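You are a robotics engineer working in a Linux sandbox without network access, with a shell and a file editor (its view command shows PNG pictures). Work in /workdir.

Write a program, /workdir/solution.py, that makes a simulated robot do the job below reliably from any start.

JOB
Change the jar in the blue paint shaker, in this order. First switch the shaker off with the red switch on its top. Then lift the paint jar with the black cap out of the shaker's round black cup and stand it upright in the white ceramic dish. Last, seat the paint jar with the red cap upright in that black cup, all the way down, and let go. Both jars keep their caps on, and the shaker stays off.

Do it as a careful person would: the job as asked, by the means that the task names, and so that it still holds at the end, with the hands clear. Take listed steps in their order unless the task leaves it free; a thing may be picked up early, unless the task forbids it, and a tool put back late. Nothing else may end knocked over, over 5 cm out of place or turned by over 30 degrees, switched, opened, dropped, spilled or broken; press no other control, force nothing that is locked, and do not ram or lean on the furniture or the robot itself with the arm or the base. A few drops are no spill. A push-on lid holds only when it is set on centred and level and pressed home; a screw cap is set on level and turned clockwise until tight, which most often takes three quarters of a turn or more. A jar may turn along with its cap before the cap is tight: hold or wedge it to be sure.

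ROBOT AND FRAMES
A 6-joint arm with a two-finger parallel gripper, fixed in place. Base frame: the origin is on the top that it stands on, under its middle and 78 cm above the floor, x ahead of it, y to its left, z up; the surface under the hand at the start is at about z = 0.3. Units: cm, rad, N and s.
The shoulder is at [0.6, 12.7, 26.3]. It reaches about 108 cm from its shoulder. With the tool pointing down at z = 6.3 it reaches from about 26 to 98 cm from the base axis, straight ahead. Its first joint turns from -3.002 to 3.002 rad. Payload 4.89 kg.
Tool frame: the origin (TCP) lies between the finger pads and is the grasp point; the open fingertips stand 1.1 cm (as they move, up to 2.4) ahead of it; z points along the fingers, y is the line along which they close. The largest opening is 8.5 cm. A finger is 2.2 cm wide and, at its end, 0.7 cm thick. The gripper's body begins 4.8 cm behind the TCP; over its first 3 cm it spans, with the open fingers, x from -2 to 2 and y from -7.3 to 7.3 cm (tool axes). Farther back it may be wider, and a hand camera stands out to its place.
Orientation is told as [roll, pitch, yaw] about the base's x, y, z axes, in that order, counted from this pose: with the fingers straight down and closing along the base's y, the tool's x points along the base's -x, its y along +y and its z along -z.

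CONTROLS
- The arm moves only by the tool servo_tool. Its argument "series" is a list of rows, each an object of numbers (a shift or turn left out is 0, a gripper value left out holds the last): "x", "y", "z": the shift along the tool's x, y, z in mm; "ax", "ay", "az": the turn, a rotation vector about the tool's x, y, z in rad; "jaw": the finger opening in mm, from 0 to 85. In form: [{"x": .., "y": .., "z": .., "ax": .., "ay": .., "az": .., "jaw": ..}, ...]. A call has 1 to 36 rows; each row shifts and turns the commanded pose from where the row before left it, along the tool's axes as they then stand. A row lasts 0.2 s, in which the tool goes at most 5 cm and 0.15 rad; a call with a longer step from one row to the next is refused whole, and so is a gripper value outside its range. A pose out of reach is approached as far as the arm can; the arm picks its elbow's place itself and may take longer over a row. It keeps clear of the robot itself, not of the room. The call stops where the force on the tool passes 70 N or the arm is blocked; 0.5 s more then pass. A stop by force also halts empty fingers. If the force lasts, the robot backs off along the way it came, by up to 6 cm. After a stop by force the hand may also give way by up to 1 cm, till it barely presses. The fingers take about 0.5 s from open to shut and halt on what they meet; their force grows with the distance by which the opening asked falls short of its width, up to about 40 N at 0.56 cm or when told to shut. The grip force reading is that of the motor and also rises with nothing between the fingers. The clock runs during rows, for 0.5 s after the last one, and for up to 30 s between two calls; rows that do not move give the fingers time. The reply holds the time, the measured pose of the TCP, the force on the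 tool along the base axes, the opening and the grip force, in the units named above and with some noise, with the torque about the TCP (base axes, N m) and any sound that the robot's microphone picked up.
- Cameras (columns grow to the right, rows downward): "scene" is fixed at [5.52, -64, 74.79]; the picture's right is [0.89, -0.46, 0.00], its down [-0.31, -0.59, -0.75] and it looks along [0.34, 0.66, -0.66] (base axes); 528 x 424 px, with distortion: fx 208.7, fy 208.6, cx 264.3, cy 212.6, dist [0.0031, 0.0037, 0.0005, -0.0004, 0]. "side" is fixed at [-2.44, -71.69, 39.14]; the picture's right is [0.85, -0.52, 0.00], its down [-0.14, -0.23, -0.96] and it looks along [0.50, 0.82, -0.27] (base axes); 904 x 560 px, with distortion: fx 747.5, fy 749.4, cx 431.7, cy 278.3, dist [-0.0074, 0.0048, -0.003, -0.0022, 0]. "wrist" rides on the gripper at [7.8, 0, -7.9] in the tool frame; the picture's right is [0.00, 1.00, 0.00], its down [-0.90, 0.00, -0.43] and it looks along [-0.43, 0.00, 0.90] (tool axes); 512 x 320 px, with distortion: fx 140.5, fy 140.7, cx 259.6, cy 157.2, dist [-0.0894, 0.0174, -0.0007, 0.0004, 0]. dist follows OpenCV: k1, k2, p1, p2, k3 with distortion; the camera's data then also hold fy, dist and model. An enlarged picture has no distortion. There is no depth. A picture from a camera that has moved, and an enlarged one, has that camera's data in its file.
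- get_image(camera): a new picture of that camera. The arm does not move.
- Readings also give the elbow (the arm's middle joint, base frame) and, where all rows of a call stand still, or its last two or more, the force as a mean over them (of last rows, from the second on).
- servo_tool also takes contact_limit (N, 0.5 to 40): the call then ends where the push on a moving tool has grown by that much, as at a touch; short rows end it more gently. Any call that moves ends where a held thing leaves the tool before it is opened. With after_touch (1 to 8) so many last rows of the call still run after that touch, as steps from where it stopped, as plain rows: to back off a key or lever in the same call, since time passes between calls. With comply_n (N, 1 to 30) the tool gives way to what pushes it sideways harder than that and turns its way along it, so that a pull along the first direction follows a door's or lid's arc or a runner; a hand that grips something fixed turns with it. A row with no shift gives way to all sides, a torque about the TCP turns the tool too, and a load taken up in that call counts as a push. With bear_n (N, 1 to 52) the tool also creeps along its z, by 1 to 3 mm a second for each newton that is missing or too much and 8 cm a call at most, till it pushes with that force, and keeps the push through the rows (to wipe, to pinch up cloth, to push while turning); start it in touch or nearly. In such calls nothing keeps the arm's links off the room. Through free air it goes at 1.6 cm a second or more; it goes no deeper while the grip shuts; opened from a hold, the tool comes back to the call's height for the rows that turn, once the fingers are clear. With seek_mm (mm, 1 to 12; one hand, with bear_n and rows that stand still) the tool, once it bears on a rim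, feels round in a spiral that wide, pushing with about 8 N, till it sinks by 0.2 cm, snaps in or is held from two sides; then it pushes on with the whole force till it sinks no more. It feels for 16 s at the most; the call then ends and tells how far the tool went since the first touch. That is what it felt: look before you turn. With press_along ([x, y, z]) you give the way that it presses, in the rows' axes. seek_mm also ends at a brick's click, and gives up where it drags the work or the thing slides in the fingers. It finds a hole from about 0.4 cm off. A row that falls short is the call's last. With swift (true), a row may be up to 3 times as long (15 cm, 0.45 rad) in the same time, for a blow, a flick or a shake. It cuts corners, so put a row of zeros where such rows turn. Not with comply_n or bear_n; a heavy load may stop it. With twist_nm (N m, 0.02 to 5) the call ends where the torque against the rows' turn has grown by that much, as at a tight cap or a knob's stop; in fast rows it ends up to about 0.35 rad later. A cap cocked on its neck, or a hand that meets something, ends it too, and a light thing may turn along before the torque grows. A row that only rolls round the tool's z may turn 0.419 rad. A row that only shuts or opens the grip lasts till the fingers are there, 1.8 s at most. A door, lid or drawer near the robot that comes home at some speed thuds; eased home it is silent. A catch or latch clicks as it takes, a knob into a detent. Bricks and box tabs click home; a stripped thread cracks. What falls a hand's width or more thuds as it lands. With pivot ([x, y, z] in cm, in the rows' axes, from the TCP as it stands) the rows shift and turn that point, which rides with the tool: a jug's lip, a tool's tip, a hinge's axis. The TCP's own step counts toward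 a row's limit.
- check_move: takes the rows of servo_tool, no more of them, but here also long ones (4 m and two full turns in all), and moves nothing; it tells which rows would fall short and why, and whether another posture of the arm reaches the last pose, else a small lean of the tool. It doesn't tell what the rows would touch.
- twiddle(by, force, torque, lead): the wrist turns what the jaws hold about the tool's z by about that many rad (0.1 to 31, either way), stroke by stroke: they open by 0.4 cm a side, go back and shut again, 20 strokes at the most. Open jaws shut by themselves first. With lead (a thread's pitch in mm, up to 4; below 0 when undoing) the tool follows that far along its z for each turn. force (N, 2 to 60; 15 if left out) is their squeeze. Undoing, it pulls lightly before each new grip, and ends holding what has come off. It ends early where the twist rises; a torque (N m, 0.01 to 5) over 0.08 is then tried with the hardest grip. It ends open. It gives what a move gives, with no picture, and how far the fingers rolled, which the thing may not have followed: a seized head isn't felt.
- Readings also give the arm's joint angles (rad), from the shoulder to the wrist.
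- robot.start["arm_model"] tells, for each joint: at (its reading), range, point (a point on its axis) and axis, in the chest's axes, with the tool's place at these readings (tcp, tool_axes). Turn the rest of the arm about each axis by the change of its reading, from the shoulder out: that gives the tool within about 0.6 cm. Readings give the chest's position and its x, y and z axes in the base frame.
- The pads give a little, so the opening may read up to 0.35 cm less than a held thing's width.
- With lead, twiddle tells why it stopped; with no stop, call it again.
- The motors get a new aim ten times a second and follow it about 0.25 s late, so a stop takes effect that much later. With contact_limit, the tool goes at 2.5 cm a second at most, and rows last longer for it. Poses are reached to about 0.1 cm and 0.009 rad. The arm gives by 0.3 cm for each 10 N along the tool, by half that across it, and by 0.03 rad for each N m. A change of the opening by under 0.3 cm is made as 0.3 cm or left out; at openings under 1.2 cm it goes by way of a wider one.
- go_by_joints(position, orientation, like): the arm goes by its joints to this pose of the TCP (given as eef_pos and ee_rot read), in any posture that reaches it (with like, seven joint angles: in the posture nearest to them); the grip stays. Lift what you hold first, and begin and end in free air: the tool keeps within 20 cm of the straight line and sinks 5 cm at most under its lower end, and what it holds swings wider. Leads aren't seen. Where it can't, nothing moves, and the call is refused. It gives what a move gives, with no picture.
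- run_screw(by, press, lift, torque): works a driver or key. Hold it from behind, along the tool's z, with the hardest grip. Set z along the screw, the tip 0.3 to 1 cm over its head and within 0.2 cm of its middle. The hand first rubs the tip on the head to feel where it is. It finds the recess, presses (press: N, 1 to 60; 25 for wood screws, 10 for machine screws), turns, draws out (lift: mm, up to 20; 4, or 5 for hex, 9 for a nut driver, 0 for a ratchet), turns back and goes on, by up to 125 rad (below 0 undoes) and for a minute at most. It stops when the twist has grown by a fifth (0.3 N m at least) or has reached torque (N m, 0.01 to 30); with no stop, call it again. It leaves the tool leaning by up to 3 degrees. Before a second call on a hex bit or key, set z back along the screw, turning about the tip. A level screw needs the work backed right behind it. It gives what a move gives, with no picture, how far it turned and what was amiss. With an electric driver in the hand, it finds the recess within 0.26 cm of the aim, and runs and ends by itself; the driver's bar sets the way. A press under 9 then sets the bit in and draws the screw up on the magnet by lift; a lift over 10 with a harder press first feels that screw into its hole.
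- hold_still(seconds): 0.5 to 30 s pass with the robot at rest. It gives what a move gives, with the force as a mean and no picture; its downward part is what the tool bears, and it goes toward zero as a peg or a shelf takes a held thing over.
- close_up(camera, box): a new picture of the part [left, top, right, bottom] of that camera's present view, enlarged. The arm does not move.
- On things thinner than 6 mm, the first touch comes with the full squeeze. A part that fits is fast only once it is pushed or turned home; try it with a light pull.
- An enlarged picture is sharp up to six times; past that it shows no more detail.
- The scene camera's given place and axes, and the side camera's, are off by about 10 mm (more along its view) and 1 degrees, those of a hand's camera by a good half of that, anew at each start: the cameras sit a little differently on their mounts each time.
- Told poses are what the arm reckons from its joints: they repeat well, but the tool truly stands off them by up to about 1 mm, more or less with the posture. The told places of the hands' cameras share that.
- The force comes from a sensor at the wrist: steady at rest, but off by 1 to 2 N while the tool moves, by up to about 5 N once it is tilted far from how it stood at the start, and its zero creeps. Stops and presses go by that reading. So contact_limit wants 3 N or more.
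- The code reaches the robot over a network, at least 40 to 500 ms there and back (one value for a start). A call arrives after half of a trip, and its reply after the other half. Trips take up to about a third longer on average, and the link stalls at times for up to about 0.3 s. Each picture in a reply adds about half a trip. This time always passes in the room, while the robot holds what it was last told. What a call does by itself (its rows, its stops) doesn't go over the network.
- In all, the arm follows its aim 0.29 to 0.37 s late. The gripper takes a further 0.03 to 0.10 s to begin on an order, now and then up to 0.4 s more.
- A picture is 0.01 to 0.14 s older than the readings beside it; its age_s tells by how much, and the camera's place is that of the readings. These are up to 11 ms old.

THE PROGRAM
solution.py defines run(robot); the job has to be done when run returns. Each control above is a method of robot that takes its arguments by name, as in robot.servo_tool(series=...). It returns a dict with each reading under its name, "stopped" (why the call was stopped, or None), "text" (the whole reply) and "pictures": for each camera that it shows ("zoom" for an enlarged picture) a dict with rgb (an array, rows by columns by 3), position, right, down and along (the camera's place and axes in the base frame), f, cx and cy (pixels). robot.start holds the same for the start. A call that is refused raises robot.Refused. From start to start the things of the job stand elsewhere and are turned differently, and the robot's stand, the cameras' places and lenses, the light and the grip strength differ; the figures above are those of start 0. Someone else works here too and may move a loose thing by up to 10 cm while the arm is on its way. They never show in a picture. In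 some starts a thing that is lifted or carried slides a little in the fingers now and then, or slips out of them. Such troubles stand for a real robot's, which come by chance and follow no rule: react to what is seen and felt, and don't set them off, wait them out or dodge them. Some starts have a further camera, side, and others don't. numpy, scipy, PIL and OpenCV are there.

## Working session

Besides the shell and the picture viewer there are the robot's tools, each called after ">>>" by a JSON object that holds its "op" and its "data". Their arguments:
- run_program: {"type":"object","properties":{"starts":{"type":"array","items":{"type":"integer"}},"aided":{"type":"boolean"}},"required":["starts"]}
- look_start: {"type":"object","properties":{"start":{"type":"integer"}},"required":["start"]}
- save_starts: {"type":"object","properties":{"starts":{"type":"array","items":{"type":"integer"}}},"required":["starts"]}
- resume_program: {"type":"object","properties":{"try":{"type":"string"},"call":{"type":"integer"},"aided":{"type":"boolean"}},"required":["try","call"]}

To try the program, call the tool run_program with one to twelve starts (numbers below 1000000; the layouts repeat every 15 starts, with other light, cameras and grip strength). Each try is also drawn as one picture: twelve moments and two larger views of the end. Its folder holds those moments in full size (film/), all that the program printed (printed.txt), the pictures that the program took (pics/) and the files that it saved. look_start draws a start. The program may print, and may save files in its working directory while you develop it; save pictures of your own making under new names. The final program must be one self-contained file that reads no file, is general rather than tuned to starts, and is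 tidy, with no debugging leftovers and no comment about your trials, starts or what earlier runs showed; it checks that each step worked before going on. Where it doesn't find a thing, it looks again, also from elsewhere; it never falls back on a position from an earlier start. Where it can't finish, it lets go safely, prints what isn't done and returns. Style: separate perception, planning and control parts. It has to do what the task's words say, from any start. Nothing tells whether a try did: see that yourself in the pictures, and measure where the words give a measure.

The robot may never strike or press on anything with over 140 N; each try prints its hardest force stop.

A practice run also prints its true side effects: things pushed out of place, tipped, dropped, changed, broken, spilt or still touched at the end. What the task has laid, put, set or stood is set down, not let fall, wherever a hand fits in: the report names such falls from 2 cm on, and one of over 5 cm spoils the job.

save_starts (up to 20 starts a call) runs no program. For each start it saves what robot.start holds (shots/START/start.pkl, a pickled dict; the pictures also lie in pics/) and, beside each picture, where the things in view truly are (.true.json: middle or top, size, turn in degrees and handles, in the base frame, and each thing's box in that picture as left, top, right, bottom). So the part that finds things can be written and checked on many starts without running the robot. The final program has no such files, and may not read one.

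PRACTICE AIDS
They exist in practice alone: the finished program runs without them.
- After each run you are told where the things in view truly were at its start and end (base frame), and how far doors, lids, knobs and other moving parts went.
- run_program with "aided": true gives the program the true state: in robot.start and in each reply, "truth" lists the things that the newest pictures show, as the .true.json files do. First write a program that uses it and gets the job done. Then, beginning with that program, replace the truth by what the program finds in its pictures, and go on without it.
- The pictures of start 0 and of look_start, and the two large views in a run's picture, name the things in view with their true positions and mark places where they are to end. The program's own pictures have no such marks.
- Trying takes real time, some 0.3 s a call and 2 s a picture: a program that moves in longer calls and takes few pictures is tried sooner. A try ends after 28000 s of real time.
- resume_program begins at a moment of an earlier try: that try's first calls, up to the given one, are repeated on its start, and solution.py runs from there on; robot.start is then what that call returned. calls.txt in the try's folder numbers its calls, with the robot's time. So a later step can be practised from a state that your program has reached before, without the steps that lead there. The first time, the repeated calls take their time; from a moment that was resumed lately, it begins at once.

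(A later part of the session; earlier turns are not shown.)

View /workdir/runs/032_start116/film.png

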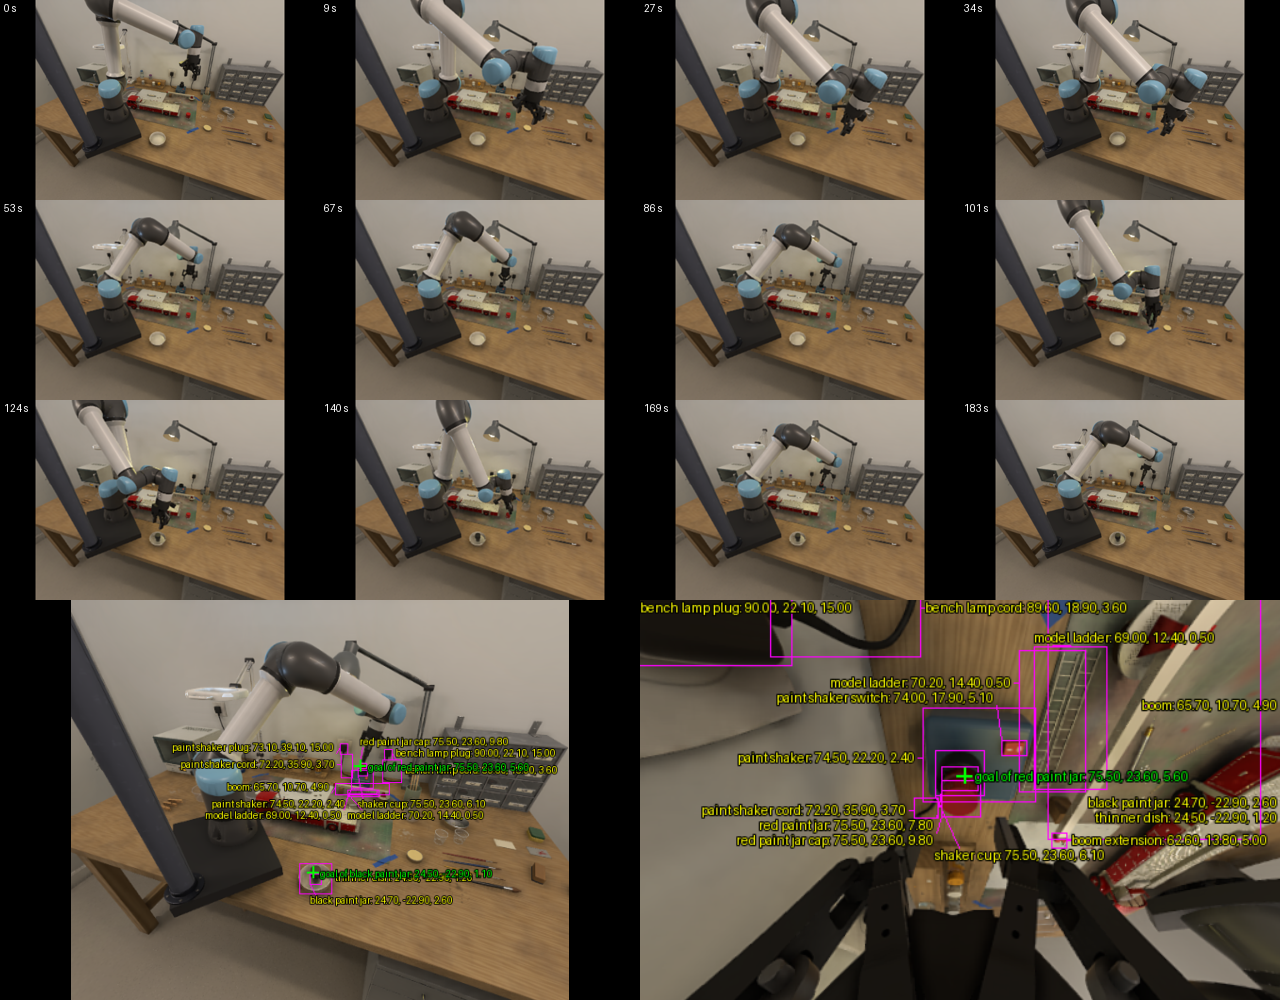

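```bash
cd /workdir && mkdir -p src_032 && cp src/*.py src_032/ && cp solution.py src_032/solution_032.py && for s in runs/032_start*; do echo $s $(wc -l < $s/calls.txt) $(cat $s/printed.txt | tr '\n' '|'); done; sed -n 330,760p solution.py
```

```text
runs/032_start108 101 Done.|
runs/032_start109 93 Done.|
runs/032_start110 107 Done.|
runs/032_start111 99 Done.|
runs/032_start112 102 Done.|
runs/032_start113 95 Done.|
runs/032_start114 99 Done.|
runs/032_start115 107 Done.|
runs/032_start116 114 Done.|
runs/032_start117 100 Done.|
runs/032_start118 98 Done.|
runs/032_start119 102 Done.|
        views = [View(picture, trial) for picture in pictures]
        gaps = [unit(np.cross(a @ views[i].axes.T, b @ views[j].axes.T)) @ (views[i].place - views[j].place)
                for (i, j), (a, b) in zip(pairs, specks)]
        return np.concatenate(gaps + [trial / [30, 30, 30, 0.6, 0.6, 0.6]])

    for _ in range(3):
        specks = [shared_specks(View(pictures[i], mount), View(pictures[j], mount), grid) for i, j in pairs]
        fit = least_squares(misses, mount, args=(specks,), loss="cauchy", f_scale=0.03,
                            x_scale=[1, 1, 1, 0.03, 0.03, 0.03])
        mount = fit.x
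    return mount if np.sum(abs(fit.fun) < 0.05) > max(60, 0.4 * len(fit.fun)) else None


def fit_shaker(view, guess, yaws):
    """The shaker's frame in a close-up, and how far its blue top, red rocker and black cup agree with it."""
    tint = tints(view)
    tint["black"] *= 1 - tint["blue"]
    top = lattice((-6.2, -4.2, 4.7), (3.0, 4.2, 4.7), (7, 7, 1))
    parts = {"blue": top[(norm(top[:, :2], axis=1) > 2.9) & (norm(top - ROCKER, axis=1) > 1.6)],
             "reddish": ROCKER + lattice((-0.6, -0.4, 0), (0.6, 0.4, 0), (3, 2, 1)),
             "black": ring(1.9, count=10) + 6.5 * UP}

    def shares(rows):
        return np.array([view.sample(tint[name], placed(points, rows)).mean(1) for name, points in parts.items()])

    cases = lattice((-5, -5, yaws[0]), (5, 5, yaws[1]), (21, 21, 49)) + at_height(guess, 0)
    best = best_of(lambda rows: [2, 1, 1] @ shares(rows), cases)[0]
    ball = np.vstack([ring(0.7 * np.cos(a), count=16) + 0.7 * np.sin(a) * UP for a in np.linspace(-1.5, 1.5, 9)])
    housing = (lattice(HOUSING[0] + 0.7, HOUSING[1] - 0.7, (2, 2, 2))[:, None] + ball).reshape(-1, 3)
    rocker = ROCKER + lattice((-1.0, -0.62, -0.5), (1.0, 0.62, 0.1), (2, 2, 2))
    for blur, span in ((3.0, (0.9, 0.9, 0.15)), (1.3, (0.25, 0.25, 0.04))):
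        edges, frame = Edges(view, blur), Frame(at_height(best, 0), best[2])
        outlines = [frame.from_base(view.silhouette(frame.to_base(body), count))
                    for body, count in ((housing, 80), (rocker, 20))]
        best = climb(lambda rows: edges.score([placed(line, rows) for line in outlines]), best, span, rounds=4)[0]
    return Frame(at_height(best, 0), best[2]), shares(best[None]).prod()


def fit_cup(view, guess, rise):
    """The middle of the cup's mouth within rise of the guess's height, from its rim and its foot; or None."""
    axes, edges = view.facing(guess), Edges(view, 1.2)
    arcs = [(ring(radius, -half, half, count) - drop * UP) @ axes.T for radius, drop, half, count in
            ((2.33, 0.0, 1.9, 40), (1.95, 0.0, 1.5, 30), (2.33, 2.37, 1.3, 30))]

    def score(rows):
        return edges.score([arc + (guess + rows @ axes.T)[:, None] for arc in arcs])

    axes[:, 2] = view.rising_ray(guess)
    rough = climb(score, np.zeros(3), (1.0, 1.0, 0), 41, 2)[0]
    best, fit = climb(score, rough, (0.1, 0.1, rise), (7, 7, 9))
    return guess + axes @ best if fit > 0.3 else None


def cap_skin(view, top):
    """Points about a cap's top: on its near wall, and on the top itself, which glare may pale."""
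    wall = np.vstack([ring(CAP_RADIUS, -0.9, 0.9, 10) - drop * UP for drop in (0.4, 0.8)])
    return np.vstack([wall @ view.facing(top).T, ring(1.2, count=14)])


def fit_cap(view, colour, guess, aside, rise):
    """The middle of a level cap's top within aside of the guess's ray and rise of its height, or None."""
    axes = view.facing(guess)
    axes[:, 2] = view.rising_ray(guess)
    rim, skin, tint = ring(CAP_RADIUS), cap_skin(view, guess), tints(view)[colour]

    def score(edges, rows):
        tops = (guess + rows @ axes.T)[:, None]
        return edges.score([tops + rim]) + 0.3 * view.sample(tint, tops + skin).mean(1)

    coarse, fine = Edges(view, 2.2), Edges(view, 1.2)
    span = np.array([aside, aside, rise])
    best = climb(partial(score, coarse), np.zeros(3), span, 2 * (span / [0.2, 0.2, 0.6]).astype(int) + 3, 2)[0]
    top = guess + axes @ climb(partial(score, fine), best, (0.15, 0.15, 0.5), 7)[0]
    on, inside, outside = fine.score([top + np.array([1, 0.85, 1.15])[:, None, None] * rim])
    return top if on - (inside + outside) / 2 > 0.2 and view.sample(tint, top + skin).mean() > 0.53 else None


def jar_outline(view, middle, top_to_foot, pitch):
    """Points that show of a jar's outline, its tangents in the picture there, and points on the cap's near side."""
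    across = unit(np.cross(top_to_foot, view.place - middle) + 1e-6)
    axes = np.array([np.cross(across, top_to_foot), across, top_to_foot])

    def skin(shape, *arc):
        return middle + np.vstack([ring(radius, *arc) + (drop - JAR_HEIGHT / 2) * UP for radius, drop in shape]) @ axes

    near, far = (view.silhouette(skin(shape, 0, 2 * np.pi, 36), int(girth / pitch))
                 for shape, girth in ((CAP_SHAPE, 11), (GLASS_SHAPE, 13)))
    if top_to_foot @ (view.place - middle) > 0:
        near, far = far, near
    cover = view.project(near).astype(np.float32)
    shows = [True] * len(near) + [cv2.pointPolygonTest(cover, tuple(p), False) < 0 for p in view.project(far)]
    tangents = np.vstack([unit(np.roll(p, -1, 0) - np.roll(p, 1, 0)) for p in map(view.project, (near, far))])
    return np.vstack([near, far])[shows], tangents[shows], skin(((1.5, 0.3), (1.5, 0.9)), -1, 1, 4)


def fit_loose_jar(views, colour, guess):
    """A jar in any way of resting near a guess, from close-ups taken from several sides; or None."""
    coarse, fine = ([Grain(view, max(1.0, blur * view.focal[0] / norm(view.place - guess))) for view in views]
                    for blur in (0.16, 0.06))
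    tinted = [tints(view)[colour] for view in views]

    def best_shift(grains, pitch, middle, axis, shifts):
        score = np.where(middle[2] + shifts[:, 2] < 1.5 + 0.7 * abs(axis[2]), -9.0, 0.0)  # sunk into the bench
        for grain, tint in zip(grains, tinted):
            outline, tangents, skin = jar_outline(grain.view, middle, axis, pitch)
            score += grain.score(outline + shifts[:, None], tangents)
            score += 0.3 * grain.view.sample(tint, skin + shifts[:, None]).mean(1)
        return score.max() / len(views), middle + shifts[np.argmax(score)], axis

    def refined(fit):
        for grains, step in ((coarse, 0.2), (coarse, 0.2), (coarse, 0.1), (fine, 0.1), (fine, 0.1), (fine, 0.05)):
            shifts = step * lattice((-1.5,) * 3, (1.5,) * 3, (5, 5, 5))
            fit = max((best_shift(grains, 0.25, fit[1], unit(fit[2] + step * way), shifts)
                       for way in np.vstack([np.zeros(3), np.eye(3), -np.eye(3)])), key=itemgetter(0))
        return fit

    shifts = lattice((-2.4, -2.4, -3.0), (2.4, 2.4, 1.8), (15, 15, 11))
    axes = np.vstack([ring(np.sin(tilt), count=round(16 * np.sin(tilt)) or 1) - np.cos(tilt) * UP
                      for tilt in np.linspace(0, np.pi, 9)])
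    rough = sorted((best_shift(coarse, 0.7, guess, axis, shifts) for axis in axes), key=itemgetter(0))
    score, middle, axis = max(map(refined, rough[-8:]), key=itemgetter(0))
    return LooseJar(middle, axis) if score > 0.57 else None


def is_empty_cup(jar, cup):
    """The empty cup looks like a black jar, but like one that is sunk into the cup's wall."""
    return apart(jar.middle, cup) < 3 and jar.middle[2] < CUP_RIM - 0.1 + 0.9 * np.sin(jar.tilt)


def fit_tipped_jar(view, guess, hinge):
    """The middle of the top and the axis of a nearly upright jar, which may have tipped about a level hinge."""
    axes = np.c_[np.cross(hinge, UP), hinge, UP]
    to_near_side = view.facing(guess).T @ axes
    outlines = [ring(CAP_RADIUS, count=90)] + [(ring(radius, -1.2, 1.2, 20) - drop * UP) @ to_near_side
                                               for radius, drop in JAR_BANDS]

    def score(edges, rows):
        tipped = Rotation.from_rotvec(rows[:, 3:] * [0, -1, 0]).as_matrix()
        fit = edges.score([guess + (line @ tipped + rows[:, None, :3]) @ axes.T for line in outlines])
        return fit - abs(rows[:, 2:]) @ [0.015, 0.15]

    coarse, fine = Edges(view, 2.5), Edges(view, 1.2)
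    rough = [climb(partial(score, coarse), (0, 0, z, 0), span, (9, 5, 7, 9), 2)[0]
             for z in (0.2, -0.7, -1.6) for span in ((0.6, 0.3, 0.45, 0), (0.8, 0.3, 0.45, 0.4))]
    fits = [climb(partial(score, fine), row, (0.25, 0.1, 0.25, 0.05), 7, 4) for row in rough]
    best = max(fits, key=lambda fit: fit[1])[0]
    return guess + axes @ best[:3], Rotation.from_rotvec(best[3] * hinge).apply(UP)


def fit_rim(view, guess, half_arc, span):
    """The middle of the dish's floor, if the part of its rim toward the camera shows; else None."""
    edges, arc = Edges(view, 1.5), ring(DISH_RADIUS, -half_arc, half_arc) @ view.facing(guess).T
    best, fit = climb(lambda rows: edges.score([rows[:, None] + arc]), at_height(guess, DISH_RIM), (span, span, 0), 15)
    return at_height(best, DISH_FLOOR) if fit > 0.62 else None


def fit_dish(view, guess):
    """The middle of the dish's floor in a close-up, if a white bowl of its size is there; else None."""
    colour = view.log_colour(1.0)
    for middle in circles(view, DISH_RADIUS, at_height(guess, DISH_RIM), 9, 2):
        r, g, b = np.percentile(view.sample(colour, np.vstack([ring(3.2), ring(4.0)]) + middle - UP), 65, axis=0)
        around = np.median(view.sample(colour, ring(7.5) + at_height(middle, 0))[:, 2])
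        if -0.5 < b - r < 0.15 and abs(r - g) < 0.22 and b > around + 0.05:
            return fit_rim(view, middle, np.pi, 0.5)
    return None


class Eyes:
    """Takes pictures and finds the job's things in them; a finder yields what it finds, likeliest first."""

    def __init__(self, robot, arm):
        self.robot, self.arm = robot, arm
        self.cameras = sorted(robot.start["pictures"], key=lambda name: name != "wrist")
        self.mounts = {camera: np.zeros(6) for camera in self.cameras}
        wrist = View(robot.start["pictures"]["wrist"])
        self.wrist_in_tool = arm.in_tool(wrist.place), arm.axes.T @ wrist.axes

    def look(self, camera="wrist"):
        return View(self.robot.get_image(camera=camera)["pictures"][camera], self.mounts[camera])

    def enlarged(self, point, half, camera="wrist"):
        """An enlarged picture that shows the room for about half cm above and below a point."""
        picture = dict(self.robot.start["pictures"][camera])
        if camera == "wrist":
            place, axes = self.wrist_in_tool
            picture["position"] = self.arm.in_base(place)
            picture["right"], picture["down"], picture["along"] = (self.arm.axes @ axes).T
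        view = View(picture, self.mounts[camera])
        share = 2.2 * half * view.focal[1] / norm(point - view.place) / view.size[1]
        reach = np.clip(share, 1 / 6, 1) * view.size / 2
        middle = np.clip(view.project(point), reach, view.size - reach)
        box = [int(round(side)) for side in np.r_[middle - reach, middle + reach]]
        return self.robot.close_up(camera=camera, box=box)["pictures"]["zoom"]

    def close_up(self, point, half, camera="wrist"):
        return View(self.enlarged(point, half, camera), self.mounts[camera])

    @staticmethod
    def _area(near, z):
        """Middle and half width of the level square to search: round a thing's last place, or all within reach."""
        return (z * UP, 100) if near is None else (at_height(near.origin, z), 22)

    def weighed_shakers(self, camera, near=None):
        """The shaker's frame, with a weight for how sure its place is."""
        view = self.look(camera)
        yaws = (-np.pi, np.pi) if near is None else (near.yaw - 1, near.yaw + 1)
        for place in blobs(view, tints(view)["blue"], 5.5, *self._area(near, 4), count=4):
            frame, fit = fit_shaker(self.close_up(place + UP, 9, camera), place, yaws)
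            if fit > 0.2:
                sight = view.place - place
                yield frame, (fit * sight[2] / (sight @ sight)) ** 2

    def shakers(self, camera, near=None):
        return (frame for frame, _ in self.weighed_shakers(camera, near))

    def cup(self, shaker, rise):
        return fit_cup(self.close_up(shaker.to_base(7 * UP), 4.5), shaker.to_base(CUP_RIM * UP), rise)

    def dishes(self, camera, near=None):
        for place in circles(self.look(camera), DISH_RADIUS, *self._area(near, DISH_RIM), count=3):
            middle = fit_dish(self.close_up(place, 10, camera), place)
            if middle is not None:
                yield Frame(middle)

    def cap(self, colour, guess):
        """The top of a standing jar that is expected close under the hand."""
        return fit_cap(self.close_up(guess - UP, 4.5), colour, guess, 1.0, 1.2)

    def jars(self, colour, camera, near=None):
        """Standing jars, each as a frame at the middle of its top."""
        top = None if near is None else self.cap(colour, near.origin)
        if top is not None:
            yield Frame(top)
        view = self.look(camera)
        for z in (JAR_HEIGHT, CUP_FLOOR + JAR_HEIGHT):
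            for place in blobs(view, tints(view)[colour], JAR_RADIUS, *self._area(near, z), count=3):
                top = fit_cap(self.close_up(place, 5, camera), colour, place, 2.0, 0 if near is None else 2.8)
                if top is not None:
                    yield Frame(top)

    def held_jar(self, colour):
        """The foot and the axis of the jar in the fingers."""
        guess = self.arm.in_base(GRIP_POINT) + GRIP_BELOW_TOP * UP
        view = self.close_up(guess - 2.5 * UP, 4.5)
        top, axis = fit_tipped_jar(view, guess, unit(at_height(self.arm.axes[:, 1], 0)))
        if view.sample(tints(view)[colour], top + cap_skin(view, top)).mean() < 0.3:
            return None
        return top - JAR_HEIGHT * axis, axis

    def tilt(self, top):
        """How far the jar with that top leans toward the wrist camera or away from it."""
        view = self.close_up(top - UP, 4.5)
        return np.arccos(fit_tipped_jar(view, top, view.facing(top)[:, 1])[1][2])


# ---------------------------------------------------------------- planning

def tool_axes(yaw, lean):
    """The tool's axes when its fingers lean from plumb toward the heading yaw."""
    yaw, lean = np.broadcast_arrays(yaw, lean)
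    ahead = np.stack([np.cos(yaw), np.sin(yaw), 0 * yaw], -1)
    y = np.cross(UP, ahead)
    z = np.sin(lean)[..., None] * ahead - np.cos(lean)[..., None] * UP
    return np.stack([np.cross(y, z), y, z], -1)


class Pose:
    """A place of the TCP, with the hand's heading and its lean away from plumb."""

    def __init__(self, place, yaw, lean=0.0):
        self.place, self.yaw, self.lean = np.array(place, float), yaw, lean

    @classmethod
    def gripping(cls, point, yaw, lean, in_tool=GRIP_POINT):
        """The pose that brings a point given in the tool's frame to a point of the room."""
        return cls(point - tool_axes(yaw, lean) @ in_tool, yaw, lean)

    @property
    def axes(self):
        return tool_axes(self.yaw, self.lean)

    def shifted(self, by):
        return Pose(self.place + by, self.yaw, self.lean)

    def carrying(self):
        """The same pose at carrying height."""
        return Pose.gripping(at_height(self.place + self.axes @ GRIP_POINT, CARRY_HEIGHT), self.yaw, self.lean)

    def row(self):
        return np.r_[self.place, self.yaw, self.lean]


def beads(corners, radius, gap=3.0):
    """Spheres (x, y, z, radius) strung along a line of corners."""
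    corners = np.array(corners, float)
    runs = [np.linspace(a, b, int(norm(b - a) / gap) + 1, endpoint=False)
            for a, b in zip(corners, corners[1:])]
    middles = np.vstack(runs + [corners[-1:]])
    return np.c_[middles, np.full(len(middles), radius)]


def bench_obstacles():
    """What stands or hangs above carrying height at the bench, as spheres in the shaker's frame."""
    mouth, axis = np.array([-21.5, 8.0, 52.5]), unit([0.40, -0.17, 0.90])
    a = unit(np.cross(axis, [0, 1, 0]))
    turn = np.linspace(0, 2 * np.pi, 13)[:, None]
    rim = mouth + 1.4 * axis + 4.5 * (np.cos(turn) * a + np.sin(turn) * np.cross(axis, a))
    lamp = [beads(rim, 1.9), beads([mouth + 4 * axis], 5.2), beads([mouth + 8 * axis, mouth + 11 * axis], 2.8),
            beads([(-15.5, 5.5, 62), (4.4, -24.3, 47.4), (4, -25, 5)], 1.8, 4.0)]
    lens = [(-45.7, 55), (-45.7, 43.1), (-44.7, 40.8), (-42.4, 39.8),
            (-37.2, 39.8), (-34.9, 40.8), (-33.9, 43.1), (-33.9, 55)]
    magnifier = [beads([(x, y, 47.4) for x, y in lens], 1.6), beads([(-49.4, 45.5, 47.4), (-49.4, 52, 47.4)], 0.7),
                 beads([(-29.4, 48.8, 48.5), (1, 59, 55)], 2.5, 4.0)]
    pots = [beads([(-26, -25, 6), (-14, -25, 6), (-10, -25, 11)], 3.6, 6.0)]
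    truck_cab = [beads([(-41, 35, 5.5)], 5.5)]
    plugs = [beads([(9.5, y, 15)], 2.8) for y in (-11, 13)]
    return np.vstack(lamp + magnifier + pots + truck_cab + plugs)


class Planner:
    """Keeps the links and the hand off the bench's obstacles, the wall and the robot's own stand."""

    def __init__(self, start, shaker):
        model = start["arm_model"]
        joint = np.array(model["point"]) + start["chest position"]
        side = np.array(model["axis"][1])
        self.shoulder = joint[0]
        self.offsets = [(joint[i] - joint[0]) @ side for i in (1, 4, 5)]
        self.upper, self.fore = (norm(np.cross(joint[j] - joint[i], side)) for i, j in ((1, 3), (3, 4)))
        self.link = abs((joint[6] - joint[5]) @ model["axis"][5])
        self.hand = norm(np.array(model["tcp"]) - model["point"][6]) + abs(joint[5][2] - joint[6][2])
        self.roll_range = model["range"][6]
        self.shunned = []
        self.anchor(shaker)

    def anchor(self, shaker):
        self.shaker = shaker
        bench = bench_obstacles()
        self.spheres = np.vstack([np.c_[shaker.to_base(bench[:, :3]), bench[:, 3]], beads(POST, 2.8, 4.0)])

    def bearing(self, place):
        return np.arctan2(place[1] - self.shoulder[1], place[0] - self.shoulder[0])

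    def _links(self, rows):
        """Capsules of arm and hand at each pose, and whether the joints reach it."""
        def at(*point):
            return rows[:, :3] + axes @ np.array(point, float)

        axes = tool_axes(rows[:, 3], rows[:, 4])
        out_upper, out_fore, out_wrist = self.offsets
        wrist = at(0, 0, -self.hand)
        rel = wrist - self.shoulder
        radius = np.hypot(rel[:, 0], rel[:, 1])
        swing = np.arctan2(rel[:, 1], rel[:, 0]) - np.arcsin(out_wrist / np.maximum(radius, out_wrist))
        ahead = np.c_[np.cos(swing), np.sin(swing), 0 * swing]
        side = np.cross(UP, ahead)
        link = unit(np.cross(axes[:, :, 2], side))
        knee = wrist - self.link * link
        far, high = ((knee - self.shoulder) * ahead).sum(1), knee[:, 2] - self.shoulder[2]
        span = np.hypot(far, high)
        cosine = (self.upper ** 2 + span ** 2 - self.fore ** 2) / (2 * self.upper * span)
        rise = (np.arctan2(high, far) + np.arccos(np.clip(cosine, -1, 1)))[:, None]
        elbow = self.shoulder + self.upper * (np.cos(rise) * ahead + np.sin(rise) * UP)
        arm = [(self.shoulder + out_upper * side, elbow + out_upper * side, 5.0),
               (elbow + (out_upper + 1) * side, elbow + (out_fore + 2) * side, 5.5),
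               (elbow + out_fore * side, knee + (out_fore - out_wrist) * side, 3.8),
               (knee + (out_fore - out_wrist - 2) * side, knee, 4.0),
               (knee - link, wrist + link, 4.0)]
        hand = [(at(0, 0, -self.hand - 2), at(0, 0, -7), 4.0)] + [(at(*a), at(*b), r) for a, b, r in HAND_PARTS]
        roll = swing - rows[:, 3]
        reached = (radius > 20) & (span < self.upper + self.fore - 3) \
            & (roll > self.roll_range[0] + 0.3) & (roll < self.roll_range[1] - 0.3)
        return arm, hand, reached

    def clearance(self, rows, slack=0.0):
        """Per pose the least gap of the robot to the obstacles (shrunk by slack), the wall, its stand and itself."""
        rows = np.atleast_2d(rows)
        arm, hand, reached = self._links(rows)
        middles, radii = self.spheres[:, :3], self.spheres[:, 3] - slack
        gaps = norm(arm[3][0] - self.shoulder, axis=1) - FOLD_LIMIT
        for a, b, radius in arm + hand:
            v = b - a
            vv = (v * v).sum(1)[:, None]
            wv = v @ middles.T - (a * v).sum(1)[:, None]
            ww = (middles ** 2).sum(1) - 2 * a @ middles.T + (a * a).sum(1)[:, None]
            t = np.clip(wv / vv, 0, 1)
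            gap = np.sqrt(np.maximum(ww - 2 * t * wv + t * t * vv, 0)) - radii
            gaps = np.minimum(gaps, gap.min(1) - radius)
        for a, b, radius in hand:
            for point in (a, (a + b) / 2, b):
                body = np.hypot(*(point - self.shoulder)[:, :2].T) - 9.0
                wall = WALL_BEHIND_SHAKER - self.shaker.from_base(point)[:, 0]
                gaps = np.minimum(gaps, np.min([box_gap(point, STAND), body, wall], axis=0) - radius)
        return np.where(reached, gaps, -9.0)

    def has_room(self, pose):
        return self.clearance(pose.row(), slack=2.5)[0] > -0.3

    def is_tight(self, poses):
        return self.clearance([pose.row() for pose in poses]).min() < 0

    def _toll(self, rows):
        return 1 + 60 * np.exp(-np.clip(self.clearance(rows), -6, None) / 1.5)

    def _low_toll(self, poses, tops=()):
        """The toll of poses near the bench, where the low things on it and jars with these tops count as well."""
        rows = np.array([pose.row() for pose in poses])
        arm, hand, _ = self._links(rows)
        jars = [self.shaker.from_base(top) + [[-1.5, -1.5, -JAR_HEIGHT], [1.5, 1.5, 0]] for top in tops]
        gaps = [box_gap(self.shaker.from_base(np.linspace(a, b, 5)), box).min(0) - radius
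                for a, b, radius in arm[3:] + hand[:-1] for box in [*LOW_BOXES, *jars]]
        return self._toll(rows) + 10 * np.exp(-np.min(gaps, axis=0) / 0.7)

    def shun(self, pose):
        """Has later poses at this place headed another way, if there is room for that."""
        self.shunned.append(pose)

    def _dislike(self, poses):
        """For each pose, how many shunned ones stood about there with their fingers closing the same way."""
        rows = np.array([pose.row() for pose in poses])
        return sum((apart(rows.T, shunned.place) < 5) * np.exp(-(np.sin(rows[:, 3] - shunned.yaw) / 0.45) ** 2)
                   for shunned in self.shunned)

    def hover_pose(self, top):
        """A pose at carrying height, headed so that there is room all the way down to a cap's top at that place."""
        turns = np.radians(np.arange(-150, 151, 10))
        grips = [Pose.gripping(top - GRIP_BELOW_TOP * UP, yaw, GRIP_LEAN) for yaw in self.bearing(top) + turns]
        hovers = [grip.carrying() for grip in grips]
        cost = 2 * turns ** 2 + self._low_toll(grips) + self._low_toll(hovers) + 8 * self._dislike(grips)
        return hovers[np.argmin(cost)]
```

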